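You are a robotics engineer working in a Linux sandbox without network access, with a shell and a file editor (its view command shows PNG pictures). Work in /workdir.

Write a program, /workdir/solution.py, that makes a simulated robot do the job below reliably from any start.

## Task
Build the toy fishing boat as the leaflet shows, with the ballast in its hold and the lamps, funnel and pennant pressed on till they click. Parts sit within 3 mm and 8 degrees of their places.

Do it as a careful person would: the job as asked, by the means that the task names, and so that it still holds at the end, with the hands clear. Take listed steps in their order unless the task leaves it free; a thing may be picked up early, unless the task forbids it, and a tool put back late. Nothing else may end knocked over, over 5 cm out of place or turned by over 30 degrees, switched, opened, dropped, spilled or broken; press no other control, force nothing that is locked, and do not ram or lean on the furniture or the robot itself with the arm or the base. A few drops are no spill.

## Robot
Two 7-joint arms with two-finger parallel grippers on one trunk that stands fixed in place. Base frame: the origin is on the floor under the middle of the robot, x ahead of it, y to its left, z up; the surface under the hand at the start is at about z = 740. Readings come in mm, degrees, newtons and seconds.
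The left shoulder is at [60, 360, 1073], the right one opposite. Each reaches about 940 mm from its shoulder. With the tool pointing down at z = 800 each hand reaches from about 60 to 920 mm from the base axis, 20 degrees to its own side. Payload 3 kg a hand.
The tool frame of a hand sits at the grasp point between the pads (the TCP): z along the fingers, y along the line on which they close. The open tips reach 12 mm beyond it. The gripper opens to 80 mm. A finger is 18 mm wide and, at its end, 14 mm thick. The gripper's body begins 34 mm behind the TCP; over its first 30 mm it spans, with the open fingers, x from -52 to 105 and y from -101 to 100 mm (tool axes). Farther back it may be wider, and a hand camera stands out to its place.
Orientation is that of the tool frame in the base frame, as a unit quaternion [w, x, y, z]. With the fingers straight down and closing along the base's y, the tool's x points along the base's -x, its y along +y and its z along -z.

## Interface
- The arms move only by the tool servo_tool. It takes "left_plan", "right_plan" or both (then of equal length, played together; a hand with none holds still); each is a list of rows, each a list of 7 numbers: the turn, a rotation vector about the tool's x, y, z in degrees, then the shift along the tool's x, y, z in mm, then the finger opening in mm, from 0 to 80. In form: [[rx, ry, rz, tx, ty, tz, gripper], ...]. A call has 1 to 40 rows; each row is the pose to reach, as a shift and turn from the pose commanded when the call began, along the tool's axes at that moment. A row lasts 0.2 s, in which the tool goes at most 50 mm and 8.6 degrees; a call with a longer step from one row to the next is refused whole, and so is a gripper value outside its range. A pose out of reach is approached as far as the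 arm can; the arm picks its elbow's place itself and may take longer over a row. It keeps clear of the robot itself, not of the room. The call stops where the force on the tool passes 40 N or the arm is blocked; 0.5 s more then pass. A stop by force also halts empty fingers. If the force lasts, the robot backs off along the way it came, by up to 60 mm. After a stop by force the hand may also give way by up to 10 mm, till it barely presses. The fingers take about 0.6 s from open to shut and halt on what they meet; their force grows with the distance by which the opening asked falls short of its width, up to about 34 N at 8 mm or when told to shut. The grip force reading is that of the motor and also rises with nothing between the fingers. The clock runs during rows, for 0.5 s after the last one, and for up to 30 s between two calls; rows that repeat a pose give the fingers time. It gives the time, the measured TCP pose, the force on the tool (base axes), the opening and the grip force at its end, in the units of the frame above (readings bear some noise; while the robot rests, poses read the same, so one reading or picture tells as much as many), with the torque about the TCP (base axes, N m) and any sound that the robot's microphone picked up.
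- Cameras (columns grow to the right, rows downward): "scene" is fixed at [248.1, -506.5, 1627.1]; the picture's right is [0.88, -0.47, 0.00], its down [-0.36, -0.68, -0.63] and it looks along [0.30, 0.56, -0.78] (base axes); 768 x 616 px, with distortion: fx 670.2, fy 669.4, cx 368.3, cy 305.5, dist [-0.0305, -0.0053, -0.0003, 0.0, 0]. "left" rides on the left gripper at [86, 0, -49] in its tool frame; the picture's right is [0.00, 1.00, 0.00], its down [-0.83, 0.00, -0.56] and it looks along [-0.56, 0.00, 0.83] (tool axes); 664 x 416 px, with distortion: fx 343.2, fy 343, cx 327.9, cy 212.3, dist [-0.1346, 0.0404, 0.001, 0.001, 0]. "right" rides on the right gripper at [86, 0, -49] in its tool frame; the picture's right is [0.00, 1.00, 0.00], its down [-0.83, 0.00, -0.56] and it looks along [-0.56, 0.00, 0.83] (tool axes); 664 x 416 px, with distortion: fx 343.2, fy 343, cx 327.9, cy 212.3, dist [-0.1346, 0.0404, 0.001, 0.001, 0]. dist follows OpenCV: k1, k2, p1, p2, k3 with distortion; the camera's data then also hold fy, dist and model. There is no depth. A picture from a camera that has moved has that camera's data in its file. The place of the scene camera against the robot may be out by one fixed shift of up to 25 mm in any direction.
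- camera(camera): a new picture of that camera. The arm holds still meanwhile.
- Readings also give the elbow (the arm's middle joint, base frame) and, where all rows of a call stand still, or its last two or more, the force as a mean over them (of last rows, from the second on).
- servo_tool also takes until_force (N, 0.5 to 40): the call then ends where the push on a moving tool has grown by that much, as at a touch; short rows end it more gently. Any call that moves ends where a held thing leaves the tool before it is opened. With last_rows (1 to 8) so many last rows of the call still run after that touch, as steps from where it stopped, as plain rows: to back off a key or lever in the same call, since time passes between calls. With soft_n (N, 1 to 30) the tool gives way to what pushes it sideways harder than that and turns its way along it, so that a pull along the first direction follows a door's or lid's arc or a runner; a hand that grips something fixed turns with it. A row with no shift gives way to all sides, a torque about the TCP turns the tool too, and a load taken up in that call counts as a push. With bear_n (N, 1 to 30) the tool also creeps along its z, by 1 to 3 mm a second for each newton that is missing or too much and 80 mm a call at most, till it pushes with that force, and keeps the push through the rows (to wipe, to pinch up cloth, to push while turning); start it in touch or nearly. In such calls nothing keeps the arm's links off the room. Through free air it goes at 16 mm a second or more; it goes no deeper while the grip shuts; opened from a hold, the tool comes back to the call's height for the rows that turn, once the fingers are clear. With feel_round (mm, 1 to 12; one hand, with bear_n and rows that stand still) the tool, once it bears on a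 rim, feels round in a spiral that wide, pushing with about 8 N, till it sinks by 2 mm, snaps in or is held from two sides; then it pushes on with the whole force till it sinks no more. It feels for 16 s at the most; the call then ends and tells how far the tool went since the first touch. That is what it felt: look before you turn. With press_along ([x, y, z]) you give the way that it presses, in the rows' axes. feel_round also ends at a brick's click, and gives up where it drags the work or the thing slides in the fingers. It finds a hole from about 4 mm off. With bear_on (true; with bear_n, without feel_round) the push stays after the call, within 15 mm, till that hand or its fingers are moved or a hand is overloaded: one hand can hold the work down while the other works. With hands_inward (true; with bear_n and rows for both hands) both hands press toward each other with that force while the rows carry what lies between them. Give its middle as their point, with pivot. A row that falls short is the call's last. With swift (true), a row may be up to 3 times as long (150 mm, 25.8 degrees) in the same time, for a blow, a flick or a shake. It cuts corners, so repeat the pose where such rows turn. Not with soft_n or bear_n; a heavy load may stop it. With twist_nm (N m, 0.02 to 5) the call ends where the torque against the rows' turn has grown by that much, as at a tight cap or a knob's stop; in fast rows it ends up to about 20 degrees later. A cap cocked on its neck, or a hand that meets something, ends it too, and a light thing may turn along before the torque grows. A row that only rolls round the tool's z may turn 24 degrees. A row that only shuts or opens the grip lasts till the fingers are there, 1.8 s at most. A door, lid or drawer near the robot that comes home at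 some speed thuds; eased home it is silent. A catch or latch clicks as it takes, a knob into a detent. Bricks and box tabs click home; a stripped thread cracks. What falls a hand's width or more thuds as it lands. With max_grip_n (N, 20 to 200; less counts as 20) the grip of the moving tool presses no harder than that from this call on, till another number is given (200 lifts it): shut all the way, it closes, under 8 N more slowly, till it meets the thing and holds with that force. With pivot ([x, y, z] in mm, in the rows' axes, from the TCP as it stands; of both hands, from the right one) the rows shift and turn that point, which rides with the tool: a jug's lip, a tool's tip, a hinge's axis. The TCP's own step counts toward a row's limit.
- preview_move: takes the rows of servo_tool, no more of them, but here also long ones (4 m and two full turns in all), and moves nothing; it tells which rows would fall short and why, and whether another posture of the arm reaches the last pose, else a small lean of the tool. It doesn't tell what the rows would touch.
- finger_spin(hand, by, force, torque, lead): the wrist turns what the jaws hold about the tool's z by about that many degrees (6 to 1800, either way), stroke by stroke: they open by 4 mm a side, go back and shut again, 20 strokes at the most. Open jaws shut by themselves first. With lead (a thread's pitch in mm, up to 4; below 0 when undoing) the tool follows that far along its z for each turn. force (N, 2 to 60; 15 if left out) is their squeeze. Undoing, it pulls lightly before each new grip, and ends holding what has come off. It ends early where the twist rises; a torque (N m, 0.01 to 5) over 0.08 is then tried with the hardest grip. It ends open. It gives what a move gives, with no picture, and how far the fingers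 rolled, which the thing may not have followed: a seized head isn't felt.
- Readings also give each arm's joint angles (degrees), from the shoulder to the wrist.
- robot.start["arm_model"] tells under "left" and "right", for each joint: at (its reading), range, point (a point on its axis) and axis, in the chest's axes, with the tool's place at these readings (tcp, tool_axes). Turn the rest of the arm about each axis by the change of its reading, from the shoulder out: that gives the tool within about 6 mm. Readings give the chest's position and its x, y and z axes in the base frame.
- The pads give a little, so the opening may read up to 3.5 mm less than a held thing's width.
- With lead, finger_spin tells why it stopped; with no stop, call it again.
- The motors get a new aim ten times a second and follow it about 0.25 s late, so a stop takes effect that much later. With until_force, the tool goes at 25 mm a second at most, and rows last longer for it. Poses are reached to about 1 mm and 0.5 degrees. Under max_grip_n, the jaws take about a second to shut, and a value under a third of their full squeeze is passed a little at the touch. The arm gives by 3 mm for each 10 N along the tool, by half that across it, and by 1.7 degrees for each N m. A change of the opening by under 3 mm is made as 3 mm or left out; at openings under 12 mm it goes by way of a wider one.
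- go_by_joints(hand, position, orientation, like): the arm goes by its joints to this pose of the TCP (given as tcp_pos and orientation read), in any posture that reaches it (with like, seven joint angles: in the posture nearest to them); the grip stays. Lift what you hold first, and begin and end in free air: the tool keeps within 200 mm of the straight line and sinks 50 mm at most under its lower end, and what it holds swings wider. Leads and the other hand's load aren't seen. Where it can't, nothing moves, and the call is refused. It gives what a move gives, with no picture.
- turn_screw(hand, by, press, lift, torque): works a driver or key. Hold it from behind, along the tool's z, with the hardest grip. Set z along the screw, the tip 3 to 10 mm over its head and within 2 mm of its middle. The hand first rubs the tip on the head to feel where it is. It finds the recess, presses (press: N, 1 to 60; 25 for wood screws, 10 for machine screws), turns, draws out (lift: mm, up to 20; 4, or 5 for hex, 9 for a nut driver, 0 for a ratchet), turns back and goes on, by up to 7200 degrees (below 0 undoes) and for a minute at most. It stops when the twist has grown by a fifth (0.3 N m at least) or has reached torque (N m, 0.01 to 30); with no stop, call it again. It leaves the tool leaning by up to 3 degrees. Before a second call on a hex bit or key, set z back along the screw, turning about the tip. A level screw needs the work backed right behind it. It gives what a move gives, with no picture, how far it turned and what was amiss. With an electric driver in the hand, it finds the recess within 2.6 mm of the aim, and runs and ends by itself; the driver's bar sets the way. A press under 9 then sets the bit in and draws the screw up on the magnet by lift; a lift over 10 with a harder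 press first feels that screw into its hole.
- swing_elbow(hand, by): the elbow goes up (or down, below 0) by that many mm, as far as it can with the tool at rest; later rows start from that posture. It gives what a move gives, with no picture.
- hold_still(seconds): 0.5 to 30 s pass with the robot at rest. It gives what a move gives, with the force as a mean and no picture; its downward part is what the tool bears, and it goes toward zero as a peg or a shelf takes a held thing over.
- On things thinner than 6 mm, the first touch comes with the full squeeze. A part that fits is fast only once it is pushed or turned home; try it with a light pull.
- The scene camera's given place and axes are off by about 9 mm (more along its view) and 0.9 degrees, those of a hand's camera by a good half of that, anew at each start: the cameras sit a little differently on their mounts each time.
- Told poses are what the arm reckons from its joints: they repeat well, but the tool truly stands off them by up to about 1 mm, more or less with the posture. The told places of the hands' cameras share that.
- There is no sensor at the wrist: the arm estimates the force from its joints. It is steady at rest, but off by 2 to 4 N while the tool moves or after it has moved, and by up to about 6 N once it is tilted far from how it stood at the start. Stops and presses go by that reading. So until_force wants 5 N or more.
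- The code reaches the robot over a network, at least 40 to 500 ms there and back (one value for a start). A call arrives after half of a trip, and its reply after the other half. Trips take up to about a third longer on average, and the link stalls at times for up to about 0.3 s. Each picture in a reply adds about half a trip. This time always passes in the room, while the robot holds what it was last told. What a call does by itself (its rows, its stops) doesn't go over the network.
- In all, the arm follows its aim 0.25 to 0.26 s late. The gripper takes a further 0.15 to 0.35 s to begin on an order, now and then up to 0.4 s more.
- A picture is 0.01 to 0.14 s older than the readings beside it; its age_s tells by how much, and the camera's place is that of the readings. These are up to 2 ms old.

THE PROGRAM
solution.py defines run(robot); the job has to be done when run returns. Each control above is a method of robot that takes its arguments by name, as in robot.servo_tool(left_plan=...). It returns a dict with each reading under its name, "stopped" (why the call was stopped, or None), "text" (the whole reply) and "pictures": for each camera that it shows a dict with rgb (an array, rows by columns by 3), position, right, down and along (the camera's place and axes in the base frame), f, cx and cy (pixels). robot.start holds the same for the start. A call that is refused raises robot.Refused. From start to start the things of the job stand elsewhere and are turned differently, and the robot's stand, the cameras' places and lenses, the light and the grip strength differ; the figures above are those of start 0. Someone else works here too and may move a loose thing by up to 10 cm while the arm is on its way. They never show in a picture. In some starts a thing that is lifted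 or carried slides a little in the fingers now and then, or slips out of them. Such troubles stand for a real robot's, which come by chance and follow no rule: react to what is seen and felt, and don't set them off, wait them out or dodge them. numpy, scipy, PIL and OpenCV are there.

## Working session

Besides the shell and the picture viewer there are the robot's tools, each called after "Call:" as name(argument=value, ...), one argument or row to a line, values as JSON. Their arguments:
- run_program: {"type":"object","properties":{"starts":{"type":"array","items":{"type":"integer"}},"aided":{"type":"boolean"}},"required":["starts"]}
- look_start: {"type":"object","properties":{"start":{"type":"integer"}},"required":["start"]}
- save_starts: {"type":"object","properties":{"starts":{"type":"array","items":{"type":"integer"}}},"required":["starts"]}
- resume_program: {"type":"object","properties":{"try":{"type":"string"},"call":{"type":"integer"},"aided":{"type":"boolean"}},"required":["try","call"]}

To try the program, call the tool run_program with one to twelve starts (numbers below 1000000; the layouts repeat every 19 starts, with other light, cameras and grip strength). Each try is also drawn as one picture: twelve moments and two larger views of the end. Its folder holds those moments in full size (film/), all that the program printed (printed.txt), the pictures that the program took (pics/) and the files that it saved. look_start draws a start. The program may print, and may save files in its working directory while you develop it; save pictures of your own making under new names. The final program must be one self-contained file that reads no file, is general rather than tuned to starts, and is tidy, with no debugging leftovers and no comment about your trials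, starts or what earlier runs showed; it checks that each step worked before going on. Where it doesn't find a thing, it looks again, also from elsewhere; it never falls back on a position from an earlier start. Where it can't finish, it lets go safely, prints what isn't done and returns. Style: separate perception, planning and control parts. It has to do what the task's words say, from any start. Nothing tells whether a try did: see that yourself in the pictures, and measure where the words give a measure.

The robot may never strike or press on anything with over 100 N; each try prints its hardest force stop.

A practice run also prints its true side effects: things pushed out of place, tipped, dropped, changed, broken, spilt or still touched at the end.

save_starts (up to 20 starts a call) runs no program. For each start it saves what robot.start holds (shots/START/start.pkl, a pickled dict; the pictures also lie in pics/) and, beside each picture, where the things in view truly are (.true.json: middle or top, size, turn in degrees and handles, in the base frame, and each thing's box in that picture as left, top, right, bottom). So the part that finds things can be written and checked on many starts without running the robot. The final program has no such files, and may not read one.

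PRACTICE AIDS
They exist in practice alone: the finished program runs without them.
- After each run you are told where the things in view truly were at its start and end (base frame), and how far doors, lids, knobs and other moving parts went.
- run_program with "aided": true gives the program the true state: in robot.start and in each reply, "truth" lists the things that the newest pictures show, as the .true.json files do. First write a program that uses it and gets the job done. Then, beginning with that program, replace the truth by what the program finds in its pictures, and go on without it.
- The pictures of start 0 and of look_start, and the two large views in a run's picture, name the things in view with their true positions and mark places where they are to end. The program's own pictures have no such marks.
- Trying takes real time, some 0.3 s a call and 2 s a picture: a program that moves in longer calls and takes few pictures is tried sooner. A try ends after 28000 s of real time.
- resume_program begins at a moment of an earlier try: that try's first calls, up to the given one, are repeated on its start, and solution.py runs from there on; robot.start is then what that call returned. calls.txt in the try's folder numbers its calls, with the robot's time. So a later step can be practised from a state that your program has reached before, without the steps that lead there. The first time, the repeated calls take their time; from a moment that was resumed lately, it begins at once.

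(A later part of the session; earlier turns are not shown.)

Call:
run_program(
  starts=[0,1,2,3,4,5,6,7,8,9],
  aided=true,
)

```text
start 0: the program crashed; ended at 5 s after 4 calls; force stops 0; side effects: none; picture: runs/006_start0/film.png
truly, at the start (base frame, mm): ballast weight middle [717.0, -320.0, 750.0], turned 56.0 degrees; hatch cover middle [543.0, -148.0, 751.0], turned 68.0 degrees; deck house middle [468.0, 300.0, 752.0], turned 79.0 degrees; wheelhouse middle [679.0, 399.0, 753.0], turned 76.0 degrees; wheelhouse roof middle [468.0, 108.0, 744.0], turned -25.0 degrees; net drum middle [700.0, 325.0, 755.0], turned 121.0 degrees; toy lifebuoy middle [784.0, 209.0, 745.0], turned 125.0 degrees; mast middle [660.0, -197.0, 809.0], turned -61.0 degrees; lookout tub middle [453.0, -150.0, 747.0], turned -123.0 degrees; roof lamp middle [381.0, 26.0, 747.0], turned 42.0 degrees; port lamp middle [576.0, -337.0, 747.0], turned 30.0 degrees; starboard lamp middle [738.0, -99.0, 747.0], turned 138.0 degrees; ship funnel middle [805.0, 288.0, 752.0], turned 45.0 degrees; pennant middle [576.0, -271.0, 745.0], turned 109.0 degrees; toy hull middle [610.0, 100.0, 809.0], turned -90.0 degrees; mast block middle [660.0, -197.0, 754.0], turned -61.0 degrees
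truly, at the end (base frame, mm): ballast weight middle [717.0, -320.0, 750.0], turned 56.0 degrees; hatch cover middle [543.0, -148.0, 751.0], turned 68.0 degrees; deck house middle [468.0, 300.0, 752.0], turned 79.0 degrees; wheelhouse middle [679.0, 399.0, 753.0], turned 76.0 degrees; wheelhouse roof middle [468.0, 108.0, 744.0], turned -25.0 degrees; net drum middle [700.0, 325.0, 755.0], turned 121.0 degrees; toy lifebuoy middle [784.0, 209.0, 745.0], turned 125.0 degrees; mast middle [660.0, -197.0, 809.0], turned -61.0 degrees; lookout tub middle [453.0, -150.0, 747.0], turned -123.0 degrees; roof lamp middle [381.0, 26.0, 747.0], turned 42.0 degrees; port lamp middle [576.0, -337.0, 747.0], turned 30.0 degrees; starboard lamp middle [738.0, -99.0, 747.0], turned 138.0 degrees; ship funnel middle [805.0, 288.0, 752.0], turned 45.0 degrees; pennant middle [576.0, -271.0, 745.0], turned 109.0 degrees; toy hull middle [610.0, 100.0, 809.0], turned -90.0 degrees
go left 1.4 [ 400.   399.9 1079.8] err [ 0.  -0.1 -0.2] [-0.11  0.    0.  ] F [0.3, -0.2, 1.1] w 79.9 0.0 q [-2.1, -37.9, -4.2, 152.6, -2.8, 65.3, -4.2] []
go right 3.7 [ 399.8 -400.2 1079.8] err [-0.2 -0.2 -0.2] [0.11 0.   0.  ] F [-0.4, 1.0, -0.8] w 79.9 0.0 q [13.2, -39.8, -18.0, 152.4, -12.3, 66.6, 4.1] []
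go left 5.0 [ 430.5  399.6 1070.3] err [ 0.5 -0.4  0.3] [ 0.1  -0.07 -0.13] F [-1.1, -0.7, 0.8] w 79.9 0.0 q [-1.5, -21.4, -3.5, 138.9, -2.7, 77.3, -3.8] []
Traceback (most recent call last):
  File "solution.py", line 65, in run
    a.go([x,h[1]+s*dy,1070],ori(0,t)); a.shot('survey')
    ~~~~^^^^^^^^^^^^^^^^^^^^^^^^^^^^^
  File "solution.py", line 35, in go
    G=pose(p,R); a=s.split(s.T); b=s.split(G); d=b-a
                           ^^^
  File "solution.py", line 18, in T
    def T(s): return pose(s.o[s.side+'_tcp_pos'],q2R(s.o[s.side+'_orientation']))
                          ~~~^^^^^^^^^^^^^^^^^^^
KeyError: 'left_tcp_pos'

start 1: the program crashed; ended at 6 s after 4 calls; force stops 0; side effects: none; picture: runs/006_start1/film.png
truly, at the start (base frame, mm): ballast weight middle [471.0, -13.0, 750.0], turned -3.0 degrees; hatch cover middle [754.0, -342.0, 751.0], turned 153.0 degrees; deck house middle [611.0, 259.0, 752.0], turned -98.0 degrees; wheelhouse middle [716.0, 251.0, 753.0], turned -174.0 degrees; wheelhouse roof middle [596.0, 359.0, 744.0], turned 66.0 degrees; net drum middle [784.0, 359.0, 755.0], turned -13.0 degrees; toy lifebuoy middle [735.0, 159.0, 745.0], turned -56.0 degrees; mast middle [769.0, -254.0, 809.0], turned -103.0 degrees; lookout tub middle [527.0, -303.0, 747.0], turned -161.0 degrees; roof lamp middle [648.0, -253.0, 747.0], turned -32.0 degrees; port lamp middle [731.0, -79.0, 747.0], turned -104.0 degrees; starboard lamp middle [455.0, 158.0, 747.0], turned -179.0 degrees; ship funnel middle [707.0, 19.0, 752.0], turned 114.0 degrees; pennant middle [628.0, -428.0, 745.0], turned 168.0 degrees; toy hull middle [610.0, 0.0, 809.0], turned -90.0 degrees; mast block middle [769.0, -254.0, 754.0], turned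 -103.0 degrees
truly, at the end (base frame, mm): ballast weight middle [471.0, -13.0, 750.0], turned -3.0 degrees; hatch cover middle [754.0, -342.0, 751.0], turned 153.0 degrees; deck house middle [611.0, 259.0, 752.0], turned -98.0 degrees; wheelhouse middle [716.0, 251.0, 753.0], turned -174.0 degrees; wheelhouse roof middle [596.0, 359.0, 744.0], turned 66.0 degrees; net drum middle [784.0, 359.0, 755.0], turned -13.0 degrees; toy lifebuoy middle [735.0, 159.0, 745.0], turned -56.0 degrees; mast middle [769.0, -254.0, 809.0], turned -103.0 degrees; lookout tub middle [527.0, -303.0, 747.0], turned -161.0 degrees; roof lamp middle [648.0, -253.0, 747.0], turned -32.0 degrees; port lamp middle [731.0, -79.0, 747.0], turned -104.0 degrees; starboard lamp middle [455.0, 158.0, 747.0], turned -179.0 degrees; ship funnel middle [707.0, 19.0, 752.0], turned 114.0 degrees; pennant middle [628.0, -428.0, 745.0], turned 168.0 degrees; toy hull middle [610.0, 0.0, 809.0], turned -90.0 degrees
go left 2.2 [ 400.   399.6 1080. ] err [ 0.  -0.4  0. ] [ 0.   -0.11  0.  ] F [0.4, -0.3, -2.1] w 80.0 0.0 q [-0.9, -38.1, -5.2, 152.7, -3.5, 65.3, -3.5] []
go right 4.3 [ 399.6 -399.8 1080.1] err [-0.4  0.2  0.1] [0. 0. 0.] F [-0.1, -0.9, -0.9] w 80.0 0.1 q [2.5, -38.4, -8.4, 152.7, -5.7, 65.5, -1.7] []
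go left 5.9 [ 430.   299.3 1070. ] err [ 0.  -0.7  0. ] [0.   0.06 0.  ] F [-0.9, 1.1, -1.6] w 80.0 0.0 q [5.1, -20.8, 2.9, 138.4, 3.1, 77.4, 6.6] []
Traceback (most recent call last):
  File "solution.py", line 65, in run
    a.go([x,h[1]+s*dy,1070],ori(0,t)); a.shot('survey')
    ~~~~^^^^^^^^^^^^^^^^^^^^^^^^^^^^^
  File "solution.py", line 35, in go
    G=pose(p,R); a=s.split(s.T); b=s.split(G); d=b-a
                           ^^^
  File "solution.py", line 18, in T
    def T(s): return pose(s.o[s.side+'_tcp_pos'],q2R(s.o[s.side+'_orientation']))
                          ~~~^^^^^^^^^^^^^^^^^^^
KeyError: 'left_tcp_pos'

start 2: the program crashed; ended at 5 s after 4 calls; force stops 0; side effects: none; picture: runs/006_start2/film.png
truly, at the start (base frame, mm): ballast weight middle [543.0, -239.0, 750.0], turned -86.0 degrees; hatch cover middle [461.0, 56.0, 751.0], turned 71.0 degrees; deck house middle [371.0, 227.0, 752.0], turned -130.0 degrees; wheelhouse middle [615.0, 332.0, 753.0], turned -64.0 degrees; wheelhouse roof middle [694.0, 420.0, 744.0], turned -89.0 degrees; net drum middle [718.0, 221.0, 755.0], turned -64.0 degrees; toy lifebuoy middle [798.0, 337.0, 745.0], turned -75.0 degrees; mast middle [723.0, -178.0, 809.0], turned -103.0 degrees; lookout tub middle [761.0, -269.0, 747.0], turned -169.0 degrees; roof lamp middle [679.0, -249.0, 747.0], turned -138.0 degrees; port lamp middle [464.0, 150.0, 747.0], turned 50.0 degrees; starboard lamp middle [429.0, -15.0, 747.0], turned 126.0 degrees; ship funnel middle [784.0, 25.0, 752.0], turned 11.0 degrees; toy hull middle [610.0, 50.0, 809.0], turned -90.0 degrees; mast block middle [723.0, -178.0, 754.0], turned -103.0 degrees
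truly, at the end (base frame, mm): ballast weight middle [543.0, -239.0, 750.0], turned -86.0 degrees; hatch cover middle [461.0, 56.0, 751.0], turned 71.0 degrees; deck house middle [371.0, 227.0, 752.0], turned -130.0 degrees; wheelhouse middle [615.0, 332.0, 753.0], turned -64.0 degrees; wheelhouse roof middle [694.0, 420.0, 744.0], turned -89.0 degrees; net drum middle [718.0, 221.0, 755.0], turned -64.0 degrees; toy lifebuoy middle [798.0, 337.0, 745.0], turned -75.0 degrees; mast middle [723.0, -178.0, 809.0], turned -103.0 degrees; lookout tub middle [761.0, -269.0, 747.0], turned -169.0 degrees; roof lamp middle [679.0, -249.0, 747.0], turned -138.0 degrees; port lamp middle [464.0, 150.0, 747.0], turned 50.0 degrees; starboard lamp middle [429.0, -15.0, 747.0], turned 126.0 degrees; ship funnel middle [784.0, 25.0, 752.0], turned 11.0 degrees; pennant middle [450.0, -194.0, 745.0], turned 27.0 degrees; toy hull middle [610.0, 50.0, 809.0], turned -90.0 degrees
go left 1.8 [ 399.8  399.8 1079.9] err [-0.2 -0.2 -0.1] [ 0.    0.11 -0.11] F [-0.4, -0.2, 0.1] w 80.0 0.1 q [-0.5, -38.0, -5.6, 152.6, -3.8, 65.4, -3.4] []
go right 3.8 [ 399.8 -400.  1079.5] err [-0.2  0.  -0.5] [0.   0.11 0.11] F [1.8, 1.9, -0.1] w 80.0 0.0 q [-1.4, -38.0, -4.9, 152.7, -3.3, 65.3, -3.9] []
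go left 5.0 [ 430.9  349.7 1069.3] err [ 0.9 -0.3 -0.7] [-0.11 -0.07  0.01] F [0.1, 0.7, -1.5] w 80.0 0.1 q [2.9, -21.6, -1.4, 139.2, 0.0, 77.2, 1.7] []
Traceback (most recent call last):
  File "solution.py", line 65, in run
    a.go([x,h[1]+s*dy,1070],ori(0,t)); a.shot('survey')
    ~~~~^^^^^^^^^^^^^^^^^^^^^^^^^^^^^
  File "solution.py", line 35, in go
    G=pose(p,R); a=s.split(s.T); b=s.split(G); d=b-a
                           ^^^
  File "solution.py", line 18, in T
    def T(s): return pose(s.o[s.side+'_tcp_pos'],q2R(s.o[s.side+'_orientation']))
                          ~~~^^^^^^^^^^^^^^^^^^^
KeyError: 'left_tcp_pos'

start 3: the program crashed; ended at 6 s after 4 calls; force stops 0; side effects: none; picture: runs/006_start3/film.png
truly, at the start (base frame, mm): ballast weight middle [526.0, -332.0, 750.0], turned 26.0 degrees; hatch cover middle [702.0, -429.0, 751.0], turned -89.0 degrees; deck house middle [655.0, 260.0, 752.0], turned -139.0 degrees; wheelhouse middle [529.0, 259.0, 753.0], turned -167.0 degrees; wheelhouse roof middle [730.0, 12.0, 744.0], turned -173.0 degrees; net drum middle [743.0, 88.0, 755.0], turned 98.0 degrees; toy lifebuoy middle [453.0, 165.0, 745.0], turned 3.0 degrees; mast middle [730.0, -277.0, 809.0], turned -56.0 degrees; lookout tub middle [512.0, -429.0, 747.0], turned 93.0 degrees; roof lamp middle [445.0, -180.0, 747.0], turned -73.0 degrees; port lamp middle [647.0, -368.0, 747.0], turned 64.0 degrees; starboard lamp middle [887.0, -265.0, 747.0], turned 49.0 degrees; ship funnel middle [493.0, -42.0, 752.0], turned -43.0 degrees; pennant middle [403.0, -53.0, 745.0], turned -32.0 degrees; toy hull middle [610.0, -50.0, 809.0], turned -90.0 degrees; mast block middle [730.0, -277.0, 754.0], turned -56.0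 degrees
truly, at the end (base frame, mm): ballast weight middle [526.0, -332.0, 750.0], turned 26.0 degrees; hatch cover middle [702.0, -429.0, 751.0], turned -89.0 degrees; deck house middle [655.0, 260.0, 752.0], turned -139.0 degrees; wheelhouse middle [529.0, 259.0, 753.0], turned -167.0 degrees; wheelhouse roof middle [730.0, 12.0, 744.0], turned -173.0 degrees; net drum middle [743.0, 88.0, 755.0], turned 98.0 degrees; toy lifebuoy middle [453.0, 165.0, 745.0], turned 3.0 degrees; mast middle [730.0, -277.0, 809.0], turned -56.0 degrees; lookout tub middle [512.0, -429.0, 747.0], turned 93.0 degrees; roof lamp middle [445.0, -180.0, 747.0], turned -73.0 degrees; port lamp middle [647.0, -368.0, 747.0], turned 64.0 degrees; starboard lamp middle [887.0, -265.0, 747.0], turned 49.0 degrees; ship funnel middle [493.0, -42.0, 752.0], turned -43.0 degrees; pennant middle [403.0, -53.0, 745.0], turned -32.0 degrees; toy hull middle [610.0, -50.0, 809.0], turned -90.0 degrees
go left 2.1 [ 399.7  399.5 1080.4] err [-0.3 -0.5  0.4] [-0.11 -0.11  0.11] F [0.9, -0.7, -2.9] w 80.1 0.1 q [0.4, -38.2, -6.4, 152.7, -4.3, 65.4, -2.8] []
go right 3.9 [ 399.6 -400.1 1080.2] err [-0.4 -0.1  0.2] [0. 0. 0.] F [1.0, 2.1, -1.1] w 80.1 0.0 q [-1.0, -38.1, -5.2, 152.7, -3.5, 65.3, -3.7] []
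go left 5.8 [ 430.   249.7 1069.9] err [ 0.  -0.3 -0.1] [ 0.1   0.06 -0.13] F [0.3, 1.0, -0.3] w 80.1 0.0 q [9.0, -19.1, 5.3, 136.9, 5.4, 76.9, 11.8] []
Traceback (most recent call last):
  File "solution.py", line 65, in run
    a.go([x,h[1]+s*dy,1070],ori(0,t)); a.shot('survey')
    ~~~~^^^^^^^^^^^^^^^^^^^^^^^^^^^^^
  File "solution.py", line 35, in go
    G=pose(p,R); a=s.split(s.T); b=s.split(G); d=b-a
                           ^^^
  File "solution.py", line 18, in T
    def T(s): return pose(s.o[s.side+'_tcp_pos'],q2R(s.o[s.side+'_orientation']))
                          ~~~^^^^^^^^^^^^^^^^^^^
KeyError: 'left_tcp_pos'

start 4: the program crashed; ended at 5 s after 4 calls; force stops 0; side effects: none; picture: runs/006_start4/film.png
truly, at the start (base frame, mm): ballast weight middle [703.0, -331.0, 750.0], turned 37.0 degrees; hatch cover middle [566.0, -233.0, 751.0], turned 116.0 degrees; deck house middle [431.0, 295.0, 752.0], turned 41.0 degrees; wheelhouse middle [470.0, 108.0, 753.0], turned 35.0 degrees; wheelhouse roof middle [605.0, 392.0, 744.0], turned -55.0 degrees; net drum middle [751.0, 254.0, 755.0], turned -59.0 degrees; toy lifebuoy middle [800.0, 331.0, 745.0], turned -84.0 degrees; mast middle [779.0, -205.0, 809.0], turned -94.0 degrees; lookout tub middle [797.0, 63.0, 747.0], turned 46.0 degrees; roof lamp middle [350.0, -206.0, 747.0], turned -57.0 degrees; port lamp middle [722.0, 9.0, 747.0], turned 162.0 degrees; starboard lamp middle [771.0, -264.0, 747.0], turned 16.0 degrees; ship funnel middle [464.0, 16.0, 752.0], turned 168.0 degrees; pennant middle [475.0, -116.0, 745.0], turned -138.0 degrees; toy hull middle [610.0, 50.0, 809.0], turned -90.0 degrees; mast block middle [779.0, -205.0, 754.0], turned -94.0 degrees
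truly, at the end (base frame, mm): ballast weight middle [703.0, -331.0, 750.0], turned 37.0 degrees; hatch cover middle [566.0, -233.0, 751.0], turned 116.0 degrees; deck house middle [431.0, 295.0, 752.0], turned 41.0 degrees; wheelhouse middle [470.0, 108.0, 753.0], turned 35.0 degrees; wheelhouse roof middle [605.0, 392.0, 744.0], turned -55.0 degrees; net drum middle [751.0, 254.0, 755.0], turned -59.0 degrees; toy lifebuoy middle [800.0, 331.0, 745.0], turned -84.0 degrees; mast middle [779.0, -205.0, 809.0], turned -94.0 degrees; lookout tub middle [797.0, 63.0, 747.0], turned 46.0 degrees; roof lamp middle [350.0, -206.0, 747.0], turned -57.0 degrees; port lamp middle [722.0, 9.0, 747.0], turned 162.0 degrees; starboard lamp middle [771.0, -264.0, 747.0], turned 16.0 degrees; ship funnel middle [464.0, 16.0, 752.0], turned 168.0 degrees; pennant middle [475.0, -116.0, 745.0], turned -138.0 degrees; toy hull middle [610.0, 50.0, 809.0], turned -90.0 degrees
go left 2.2 [ 400.1  399.5 1080. ] err [ 0.1 -0.5  0. ] [0.   0.   0.11] F [1.0, -0.4, -0.1] w 80.1 0.0 q [-0.9, -38.1, -5.2, 152.7, -3.5, 65.3, -3.5] []
go right 3.8 [ 399.5 -399.7 1079.7] err [-0.5  0.3 -0.3] [ 0.   -0.23  0.11] F [0.4, -0.7, 0.5] w 80.1 0.0 q [-2.0, -38.1, -4.3, 152.8, -2.9, 65.1, -4.2] []
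go left 5.0 [ 429.8  349.7 1070.2] err [-0.2 -0.3  0.2] [ 0.2  -0.18 -0.26] F [-0.6, 1.5, -0.7] w 80.1 0.0 q [2.5, -21.8, -0.9, 139.3, -0.2, 77.4, 1.5] []
Traceback (most recent call last):
  File "solution.py", line 65, in run
    a.go([x,h[1]+s*dy,1070],ori(0,t)); a.shot('survey')
    ~~~~^^^^^^^^^^^^^^^^^^^^^^^^^^^^^
  File "solution.py", line 35, in go
    G=pose(p,R); a=s.split(s.T); b=s.split(G); d=b-a
                           ^^^
  File "solution.py", line 18, in T
    def T(s): return pose(s.o[s.side+'_tcp_pos'],q2R(s.o[s.side+'_orientation']))
                          ~~~^^^^^^^^^^^^^^^^^^^
KeyError: 'left_tcp_pos'

start 5: the program crashed; ended at 5 s after 4 calls; force stops 0; side effects: none; picture: runs/006_start5/film.png
truly, at the start (base frame, mm): ballast weight middle [710.0, -220.0, 750.0], turned -40.0 degrees; hatch cover middle [480.0, -234.0, 751.0], turned -172.0 degrees; deck house middle [526.0, 396.0, 752.0], turned 168.0 degrees; wheelhouse middle [416.0, 207.0, 753.0], turned 66.0 degrees; wheelhouse roof middle [726.0, 442.0, 744.0], turned 115.0 degrees; net drum middle [642.0, 495.0, 755.0], turned -146.0 degrees; toy lifebuoy middle [804.0, 175.0, 745.0], turned 16.0 degrees; mast middle [813.0, -106.0, 809.0], turned -118.0 degrees; lookout tub middle [639.0, -164.0, 747.0], turned 153.0 degrees; roof lamp middle [539.0, -124.0, 747.0], turned -105.0 degrees; port lamp middle [772.0, -5.0, 747.0], turned -71.0 degrees; starboard lamp middle [538.0, 260.0, 747.0], turned -34.0 degrees; ship funnel middle [694.0, -56.0, 752.0], turned 171.0 degrees; pennant middle [496.0, 144.0, 745.0], turned -102.0 degrees; toy hull middle [660.0, 150.0, 809.0], turned -90.0 degrees
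truly, at the end (base frame, mm): ballast weight middle [710.0, -220.0, 750.0], turned -40.0 degrees; hatch cover middle [480.0, -234.0, 751.0], turned -172.0 degrees; deck house middle [526.0, 396.0, 752.0], turned 168.0 degrees; wheelhouse middle [416.0, 207.0, 753.0], turned 66.0 degrees; wheelhouse roof middle [726.0, 442.0, 744.0], turned 115.0 degrees; net drum middle [642.0, 495.0, 755.0], turned -146.0 degrees; toy lifebuoy middle [804.0, 175.0, 745.0], turned 16.0 degrees; mast middle [813.0, -106.0, 809.0], turned -118.0 degrees; lookout tub middle [639.0, -164.0, 747.0], turned 153.0 degrees; roof lamp middle [539.0, -124.0, 747.0], turned -105.0 degrees; port lamp middle [772.0, -5.0, 747.0], turned -71.0 degrees; starboard lamp middle [538.0, 260.0, 747.0], turned -34.0 degrees; ship funnel middle [694.0, -56.0, 752.0], turned 171.0 degrees; pennant middle [496.0, 144.0, 745.0], turned -102.0 degrees
go left 1.9 [ 399.2  399.7 1079.7] err [-0.8 -0.3 -0.3] [-0.11  0.    0.  ] F [-1.4, 0.0, -1.5] w 80.0 0.1 q [-1.8, -38.1, -4.4, 152.8, -2.9, 65.3, -4.1] []
go right 3.8 [ 399.4 -399.9 1080.2] err [-0.6  0.1  0.2] [0.11 0.   0.11] F [1.2, 1.1, 0.6] w 80.0 0.0 q [0.9, -38.3, -6.9, 152.7, -4.6, 65.4, -2.7] []
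go left 5.0 [ 430.5  450.3 1070.5] err [0.5 0.3 0.5] [ 0.   -0.18  0.  ] F [-2.6, -1.4, -1.8] w 80.0 0.0 q [-3.8, -20.2, -7.8, 137.7, -5.5, 77.0, -8.8] []
Traceback (most recent call last):
  File "solution.py", line 65, in run
    a.go([x,h[1]+s*dy,1070],ori(0,t)); a.shot('survey')
    ~~~~^^^^^^^^^^^^^^^^^^^^^^^^^^^^^
  File "solution.py", line 35, in go
    G=pose(p,R); a=s.split(s.T); b=s.split(G); d=b-a
                           ^^^
  File "solution.py", line 18, in T
    def T(s): return pose(s.o[s.side+'_tcp_pos'],q2R(s.o[s.side+'_orientation']))
                          ~~~^^^^^^^^^^^^^^^^^^^
KeyError: 'left_tcp_pos'

start 6: the program crashed; ended at 6 s after 4 calls; force stops 0; side effects: none; picture: runs/006_start6/film.png
truly, at the start (base frame, mm): ballast weight middle [446.0, -275.0, 750.0], turned 83.0 degrees; hatch cover middle [799.0, -303.0, 751.0], turned -24.0 degrees; deck house middle [799.0, 266.0, 752.0], turned -27.0 degrees; wheelhouse middle [684.0, 349.0, 753.0], turned 6.0 degrees; wheelhouse roof middle [512.0, 366.0, 744.0], turned 170.0 degrees; net drum middle [830.0, -34.0, 755.0], turned -60.0 degrees; toy lifebuoy middle [452.0, 86.0, 745.0], turned 164.0 degrees; mast middle [668.0, -218.0, 809.0], turned -92.0 degrees; lookout tub middle [653.0, -334.0, 747.0], turned -110.0 degrees; roof lamp middle [770.0, -151.0, 747.0], turned -164.0 degrees; port lamp middle [746.0, -213.0, 747.0], turned 14.0 degrees; starboard lamp middle [446.0, -168.0, 747.0], turned -84.0 degrees; ship funnel middle [801.0, 84.0, 752.0], turned -22.0 degrees; pennant middle [525.0, -59.0, 745.0], turned -57.0 degrees; mast block middle [668.0, -218.0, 754.0], turned -92.0 degrees; toy hull middle [660.0, 50.0, 809.0], turned -90.0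 degrees
truly, at the end (base frame, mm): ballast weight middle [446.0, -275.0, 750.0], turned 83.0 degrees; hatch cover middle [799.0, -303.0, 751.0], turned -24.0 degrees; deck house middle [799.0, 266.0, 752.0], turned -27.0 degrees; wheelhouse middle [684.0, 349.0, 753.0], turned 6.0 degrees; wheelhouse roof middle [512.0, 366.0, 744.0], turned 170.0 degrees; net drum middle [830.0, -34.0, 755.0], turned -60.0 degrees; toy lifebuoy middle [452.0, 86.0, 745.0], turned 164.0 degrees; mast middle [668.0, -218.0, 809.0], turned -92.0 degrees; lookout tub middle [653.0, -334.0, 747.0], turned -110.0 degrees; roof lamp middle [770.0, -151.0, 747.0], turned -164.0 degrees; port lamp middle [746.0, -213.0, 747.0], turned 14.0 degrees; starboard lamp middle [446.0, -168.0, 747.0], turned -84.0 degrees; ship funnel middle [801.0, 84.0, 752.0], turned -22.0 degrees; pennant middle [525.0, -59.0, 745.0], turned -57.0 degrees
go left 1.8 [ 400.1  399.7 1079.6] err [ 0.1 -0.3 -0.4] [ 0.   -0.11  0.  ] F [-1.5, 1.6, -0.2] w 80.1 0.0 q [-2.3, -38.0, -3.9, 152.7, -2.7, 65.1, -4.3] []
go right 4.3 [ 399.7 -400.3 1079.9] err [-0.3 -0.3 -0.1] [0.11 0.   0.  ] F [-0.4, 0.1, 1.1] w 80.1 0.0 q [6.4, -38.7, -12.0, 152.6, -8.1, 65.7, 0.3] []
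go left 5.9 [ 430.3  349.9 1069.9] err [ 0.3 -0.1 -0.1] [0.03 0.06 0.23] F [0.4, 1.9, 0.1] w 80.1 0.1 q [0.9, -21.7, 0.5, 139.3, 0.6, 77.4, 1.3] []
Traceback (most recent call last):
  File "solution.py", line 65, in run
    a.go([x,h[1]+s*dy,1070],ori(0,t)); a.shot('survey')
    ~~~~^^^^^^^^^^^^^^^^^^^^^^^^^^^^^
  File "solution.py", line 35, in go
    G=pose(p,R); a=s.split(s.T); b=s.split(G); d=b-a
                           ^^^
  File "solution.py", line 18, in T
    def T(s): return pose(s.o[s.side+'_tcp_pos'],q2R(s.o[s.side+'_orientation']))
                          ~~~^^^^^^^^^^^^^^^^^^^
KeyError: 'left_tcp_pos'

start 7: the program crashed; ended at 7 s after 4 calls; force stops 0; side effects: none; picture: runs/006_start7/film.png
truly, at the start (base frame, mm): ballast weight middle [795.0, -307.0, 750.0], turned -95.0 degrees; hatch cover middle [529.0, -228.0, 751.0], turned -174.0 degrees; deck house middle [432.0, 144.0, 752.0], turned 13.0 degrees; wheelhouse middle [665.0, 377.0, 753.0], turned -125.0 degrees; wheelhouse roof middle [782.0, 435.0, 744.0], turned 23.0 degrees; net drum middle [396.0, 276.0, 755.0], turned -87.0 degrees; toy lifebuoy middle [549.0, 51.0, 745.0], turned 73.0 degrees; mast middle [725.0, -174.0, 809.0], turned -119.0 degrees; lookout tub middle [469.0, -65.0, 747.0], turned -153.0 degrees; roof lamp middle [563.0, -27.0, 747.0], turned -140.0 degrees; port lamp middle [802.0, -50.0, 747.0], turned 10.0 degrees; starboard lamp middle [876.0, 314.0, 747.0], turned -142.0 degrees; ship funnel middle [789.0, 162.0, 752.0], turned -66.0 degrees; pennant middle [628.0, -160.0, 745.0], turned -97.0 degrees; toy hull middle [660.0, 100.0, 809.0], turned -90.0 degrees; mast block middle [725.0, -174.0, 754.0], turned -119.0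 degrees
truly, at the end (base frame, mm): ballast weight middle [795.0, -307.0, 750.0], turned -95.0 degrees; hatch cover middle [529.0, -228.0, 751.0], turned -174.0 degrees; deck house middle [432.0, 144.0, 752.0], turned 13.0 degrees; wheelhouse middle [665.0, 377.0, 753.0], turned -125.0 degrees; wheelhouse roof middle [782.0, 435.0, 744.0], turned 23.0 degrees; net drum middle [396.0, 276.0, 755.0], turned -87.0 degrees; toy lifebuoy middle [549.0, 51.0, 745.0], turned 73.0 degrees; mast middle [725.0, -174.0, 809.0], turned -119.0 degrees; lookout tub middle [469.0, -65.0, 747.0], turned -153.0 degrees; roof lamp middle [563.0, -27.0, 747.0], turned -140.0 degrees; port lamp middle [802.0, -50.0, 747.0], turned 10.0 degrees; starboard lamp middle [876.0, 314.0, 747.0], turned -142.0 degrees; ship funnel middle [789.0, 162.0, 752.0], turned -66.0 degrees; pennant middle [628.0, -160.0, 745.0], turned -97.0 degrees
go left 2.8 [ 401.1  400.1 1080.1] err [1.1 0.1 0.1] [0. 0. 0.] F [0.2, -0.9, 0.3] w 79.9 0.0 q [-1.2, -37.8, -5.0, 152.5, -3.3, 65.3, -3.8] []
go right 5.0 [ 399.9 -400.3 1079.1] err [-0.1 -0.3 -0.9] [0. 0. 0.] F [0.3, -0.3, -0.3] w 79.9 0.1 q [5.0, -38.5, -10.7, 152.7, -7.3, 65.5, -0.4] []
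go left 6.9 [ 429.4  400.2 1070. ] err [-0.6  0.2  0. ] [-0.11 -0.07  0.01] F [0.3, -0.8, 1.2] w 79.9 0.1 q [-0.6, -21.6, -4.6, 139.1, -2.8, 77.3, -3.6] []
Traceback (most recent call last):
  File "solution.py", line 65, in run
    a.go([x,h[1]+s*dy,1070],ori(0,t)); a.shot('survey')
    ~~~~^^^^^^^^^^^^^^^^^^^^^^^^^^^^^
  File "solution.py", line 35, in go
    G=pose(p,R); a=s.split(s.T); b=s.split(G); d=b-a
                           ^^^
  File "solution.py", line 18, in T
    def T(s): return pose(s.o[s.side+'_tcp_pos'],q2R(s.o[s.side+'_orientation']))
                          ~~~^^^^^^^^^^^^^^^^^^^
KeyError: 'left_tcp_pos'

start 8: the program crashed; ended at 6 s after 4 calls; force stops 0; side effects: none; picture: runs/006_start8/film.png
truly, at the start (base frame, mm): ballast weight middle [474.0, -193.0, 750.0], turned -128.0 degrees; hatch cover middle [458.0, -47.0, 751.0], turned 139.0 degrees; deck house middle [548.0, 377.0, 752.0], turned 127.0 degrees; wheelhouse middle [498.0, 238.0, 753.0], turned -149.0 degrees; wheelhouse roof middle [829.0, 299.0, 744.0], turned 163.0 degrees; net drum middle [649.0, 215.0, 755.0], turned -107.0 degrees; toy lifebuoy middle [784.0, -7.0, 745.0], turned -164.0 degrees; mast middle [663.0, -251.0, 809.0], turned -104.0 degrees; lookout tub middle [733.0, -297.0, 747.0], turned -42.0 degrees; roof lamp middle [744.0, 65.0, 747.0], turned 94.0 degrees; port lamp middle [617.0, -333.0, 747.0], turned 138.0 degrees; starboard lamp middle [739.0, -347.0, 747.0], turned 150.0 degrees; ship funnel middle [467.0, 83.0, 752.0], turned -65.0 degrees; pennant middle [404.0, -302.0, 745.0], turned -83.0 degrees; mast block middle [663.0, -251.0, 754.0], turned -104.0 degrees; toy hull middle [610.0, 0.0, 809.0], turned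 -90.0 degrees
truly, at the end (base frame, mm): ballast weight middle [474.0, -193.0, 750.0], turned -128.0 degrees; hatch cover middle [458.0, -47.0, 751.0], turned 139.0 degrees; deck house middle [548.0, 377.0, 752.0], turned 127.0 degrees; wheelhouse middle [498.0, 238.0, 753.0], turned -149.0 degrees; wheelhouse roof middle [829.0, 299.0, 744.0], turned 163.0 degrees; net drum middle [649.0, 215.0, 755.0], turned -107.0 degrees; toy lifebuoy middle [784.0, -7.0, 745.0], turned -164.0 degrees; mast middle [663.0, -251.0, 809.0], turned -104.0 degrees; lookout tub middle [733.0, -297.0, 747.0], turned -42.0 degrees; roof lamp middle [744.0, 65.0, 747.0], turned 94.0 degrees; port lamp middle [617.0, -333.0, 747.0], turned 138.0 degrees; starboard lamp middle [739.0, -347.0, 747.0], turned 150.0 degrees; ship funnel middle [467.0, 83.0, 752.0], turned -65.0 degrees; pennant middle [404.0, -302.0, 745.0], turned -83.0 degrees; toy hull middle [610.0, 0.0, 809.0], turned -90.0 degrees; mast block middle [663.0, -251.0, 754.0], turned -104.0 degrees
go left 1.8 [ 399.7  400.  1080.1] err [-0.3  0.   0.1] [0. 0. 0.] F [0.2, 0.7, -1.3] w 80.1 0.0 q [-0.6, -38.1, -5.5, 152.7, -3.7, 65.3, -3.4] []
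go right 4.0 [ 400.  -400.3 1079.3] err [ 0.  -0.3 -0.7] [0.11 0.   0.  ] F [0.1, 0.9, 0.1] w 80.1 0.0 q [0.5, -38.1, -6.6, 152.7, -4.4, 65.2, -2.9] []
go left 5.6 [ 430.3  299.6 1069.9] err [ 0.3 -0.4 -0.1] [0.03 0.17 0.23] F [0.6, 1.0, -0.8] w 80.1 0.2 q [5.5, -20.8, 2.5, 138.4, 3.0, 77.4, 6.8] []
Traceback (most recent call last):
  File "solution.py", line 65, in run
    a.go([x,h[1]+s*dy,1070],ori(0,t)); a.shot('survey')
    ~~~~^^^^^^^^^^^^^^^^^^^^^^^^^^^^^
  File "solution.py", line 35, in go
    G=pose(p,R); a=s.split(s.T); b=s.split(G); d=b-a
                           ^^^
  File "solution.py", line 18, in T
    def T(s): return pose(s.o[s.side+'_tcp_pos'],q2R(s.o[s.side+'_orientation']))
                          ~~~^^^^^^^^^^^^^^^^^^^
KeyError: 'left_tcp_pos'

start 9: the program crashed; ended at 6 s after 4 calls; force stops 0; side effects: none; picture: runs/006_start9/film.png
truly, at the start (base frame, mm): ballast weight middle [677.0, -244.0, 750.0], turned -89.0 degrees; hatch cover middle [509.0, -375.0, 751.0], turned 171.0 degrees; deck house middle [622.0, 274.0, 752.0], turned -124.0 degrees; wheelhouse middle [916.0, 219.0, 753.0], turned 3.0 degrees; wheelhouse roof middle [725.0, 247.0, 744.0], turned -151.0 degrees; net drum middle [514.0, 214.0, 755.0], turned 177.0 degrees; toy lifebuoy middle [540.0, 106.0, 745.0], turned 93.0 degrees; mast middle [761.0, -254.0, 809.0], turned -89.0 degrees; lookout tub middle [733.0, -356.0, 747.0], turned 158.0 degrees; roof lamp middle [526.0, -238.0, 747.0], turned -177.0 degrees; port lamp middle [794.0, 99.0, 747.0], turned 11.0 degrees; starboard lamp middle [643.0, -378.0, 747.0], turned -133.0 degrees; ship funnel middle [442.0, -68.0, 752.0], turned 61.0 degrees; pennant middle [663.0,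 -315.0, 745.0], turned 103.0 degrees; mast block middle [761.0, -254.0, 754.0], turned -89.0 degrees; toy hull middle [660.0, 0.0, 809.0], turned -90.0 degrees
truly, at the end (base frame, mm): ballast weight middle [677.0, -244.0, 750.0], turned -89.0 degrees; hatch cover middle [509.0, -375.0, 751.0], turned 171.0 degrees; deck house middle [622.0, 274.0, 752.0], turned -124.0 degrees; wheelhouse middle [916.0, 219.0, 753.0], turned 3.0 degrees; wheelhouse roof middle [725.0, 247.0, 744.0], turned -151.0 degrees; net drum middle [514.0, 214.0, 755.0], turned 177.0 degrees; toy lifebuoy middle [540.0, 106.0, 745.0], turned 93.0 degrees; mast middle [761.0, -254.0, 809.0], turned -89.0 degrees; lookout tub middle [733.0, -356.0, 747.0], turned 158.0 degrees; roof lamp middle [526.0, -238.0, 747.0], turned -177.0 degrees; port lamp middle [794.0, 99.0, 747.0], turned 11.0 degrees; starboard lamp middle [643.0, -378.0, 747.0], turned -133.0 degrees; ship funnel middle [442.0, -68.0, 752.0], turned 61.0 degrees; pennant middle [663.0, -315.0, 745.0], turned 103.0 degrees
go left 2.2 [ 399.9  400.5 1079.8] err [-0.1  0.5 -0.2] [-0.11  0.    0.11] F [1.7, -2.0, 1.8] w 80.0 0.1 q [3.4, -38.4, -9.3, 152.6, -6.2, 65.5, -1.2] []
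go right 4.4 [ 399.9 -399.6 1079.7] err [-0.1  0.4 -0.3] [0.   0.   0.11] F [-1.1, -0.5, -0.2] w 80.0 0.0 q [-1.9, -38.0, -4.3, 152.7, -2.9, 65.2, -4.1] []
go left 5.9 [ 429.9  299.2 1069.9] err [-0.1 -0.8 -0.1] [0.24 0.17 0.08] F [2.4, -0.3, 1.1] w 80.0 0.0 q [10.0, -20.8, -1.5, 138.4, 1.6, 77.4, 8.1] []
Traceback (most recent call last):
  File "solution.py", line 65, in run
    a.go([x,h[1]+s*dy,1070],ori(0,t)); a.shot('survey')
    ~~~~^^^^^^^^^^^^^^^^^^^^^^^^^^^^^
  File "solution.py", line 35, in go
    G=pose(p,R); a=s.split(s.T); b=s.split(G); d=b-a
                           ^^^
  File "solution.py", line 18, in T
    def T(s): return pose(s.o[s.side+'_tcp_pos'],q2R(s.o[s.side+'_orientation']))
                          ~~~^^^^^^^^^^^^^^^^^^^
KeyError: 'left_tcp_pos'
```

```bash
cd /workdir; ls; ls runs; cat lib1.py; sed -n '/^def run/,$p' solution.py
```

```text
dev
fit0.py
geo0.py
hull0.py
hull1.py
lib0.py
lib1.py
mont.py
parts0.py
pics
runs
shots
solution.py
start0
v
002_start0
003_start3
004_start0
005_start0
006_start0
006_start1
006_start2
006_start3
006_start4
006_start5
006_start6
006_start7
006_start8
006_start9
import numpy as np, pickle, time
from scipy.spatial.transform import Rotation as Rot
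np.set_printoptions(suppress=True,linewidth=200,precision=2)
def pose(p=(0,0,0),R=None):
    T=np.eye(4); T[:3,3]=p
    if R is not None: T[:3,:3]=R
    return T
def rot(ax,a): return Rot.from_euler(ax,a,degrees=True).as_matrix()
def q2R(q): return Rot.from_quat([q[1],q[2],q[3],q[0]]).as_matrix()
inv=np.linalg.inv
DOWN=np.diag([-1.,1,-1])
def ori(yaw,tilt=0): return rot('z',yaw)@rot('y',tilt)@DOWN   # tilt>0: camera side up
SH=[]
class Arm:
    def __init__(s,robot,side):
        s.r=robot; s.side=side; s.sg=1 if side=='left' else -1; s.o=robot.start; s.g=min(80,robot.start[side+'_width'])
    @property
    def T(s): return pose(s.o[s.side+'_tcp_pos'],q2R(s.o[s.side+'_orientation']))
    def split(s,T):
        z=T[:3,2]; ax=np.cross([0,0,-1],z); n=np.linalg.norm(ax); sw=ax/max(n,1e-9)*np.arctan2(n,-z[2])
        M=Rot.from_rotvec(-sw).as_matrix()@T[:3,:3]@DOWN; psi=np.degrees(np.arctan2(M[1,0],M[0,0]))
        w=T[:3,3]-207*z; mid=np.degrees(np.arctan2(w[1]-360*s.sg,w[0]-60))-45*s.sg
        return np.r_[T[:3,3],np.degrees(sw),(psi-mid+180)%360-180+mid]
    def join(s,v): return pose(v[:3],Rot.from_rotvec(v[3:6],degrees=True).as_matrix()@rot('z',v[6])@DOWN)
    def call(s,rows,quiet=False,**kw):
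        s.o=o=s.r.servo_tool(**{s.side+'_plan':[[float(x) for x in r] for r in rows]},**kw)
        s.extra=[l for l in o['text'].split('\n') if not l.startswith(('left_','right_','chest','clock')) and 'joints allow' not in l]
        return o
    def say(s,tag='',goal=None):
        o=s.o; T=s.T; e=''
        if goal is not None: e=f'err {T[:3,3]-goal[:3,3]} {np.degrees(Rot.from_matrix(T[:3,:3]@goal[:3,:3].T).as_rotvec())}'
        print(tag,s.side,o['clock'],T[:3,3],e,'F',o[s.side+'_force'],'w',o[s.side+'_width'],o[s.side+'_grip_force'],'q',o[s.side+'_joint angles'],s.extra)
    def go(s,p,R,g=None,step=45,tag='go',**kw):
        if g is not None: s.g=g
        G=pose(p,R); a=s.split(s.T); b=s.split(G); d=b-a
        n=int(max(np.ceil(np.linalg.norm(d[:3])/step),np.ceil((np.linalg.norm(d[3:6])+abs(d[6]))/8),1))
        path=[s.join(a+d*(i+1)/n) for i in range(n)]
        while path:
            part,path=path[:20],path[20:]; T0=inv(s.T)
            rows=[np.r_[Rot.from_matrix((T0@P)[:3,:3]).as_rotvec(degrees=True),(T0@P)[:3,3],s.g] for P in part]
            try: s.call(rows+rows[-1:],**kw)
            except s.r.Refused as e: print('refused',e); break
            if s.o['stopped']: break
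        s.say(tag,G); return s.o
    def shift(s,d,g=None,step=45,tag='shift',rep=1,**kw):
        if g is not None: s.g=g
        d=np.array(d,float); T=s.T; n=int(max(1,np.ceil(np.linalg.norm(d)/step))); dl=T[:3,:3].T@d
        rows=[np.r_[0,0,0,dl*(i+1)/n,s.g] for i in range(n)]
        s.call(rows+rows[-1:]*rep,**kw); s.say(tag,pose(T[:3,3]+d,T[:3,:3])); return s.o
    def grip(s,g,**kw):
        s.g=g; s.call([[0,0,0,0,0,0,g]]*2,**kw); s.say('grip')
    def shot(s,tag=''):
        o=s.r.camera(camera=s.side); SH.append(dict(tag=tag,side=s.side,pic=o['pictures'][s.side],keys={k:v for k,v in o.items() if k!='pictures'})); s.o=o; return o
    def look(s,target,yaw,dist,tilt=0,tag='',g=None):
        R=ori(yaw,tilt); s.go(np.array(target)-R@(np.array([86,0,-49.])+np.array([-0.56,0,0.83])*dist),R,g); return s.shot(tag)
def save(): pickle.dump(SH,open('shots.pkl','wb'))
def truth(o): return {t['name']:t for t in o['truth']}
def run(robot):
    R=Arm(robot,'right'); L=Arm(robot,'left')
    h=np.array(truth(robot.start)['toy hull']['centre']); h[2]=798
    for a in (L,R): a.go([400,400*a.sg,1080],DOWN)
    for a in (L,R):
        s=a.sg
        for x,dy,t in ((430,300,15),(690,300,15),(690,80,15),(430,60,15)):
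            a.go([x,h[1]+s*dy,1070],ori(0,t)); a.shot('survey')
        for yaw,tilt,dy,g in ((0,0,0,80),(s*45,-10,20,80),(-s*90,0,0,30),(-s*170,30,0,30),(-s*100,30,0,80),(-s*30,15,0,10)):
            a.look(h+[0,s*dy,0],yaw,250,tilt,'cal',g)
        a.go([400,400*s,1080],DOWN,80)
    save()
```

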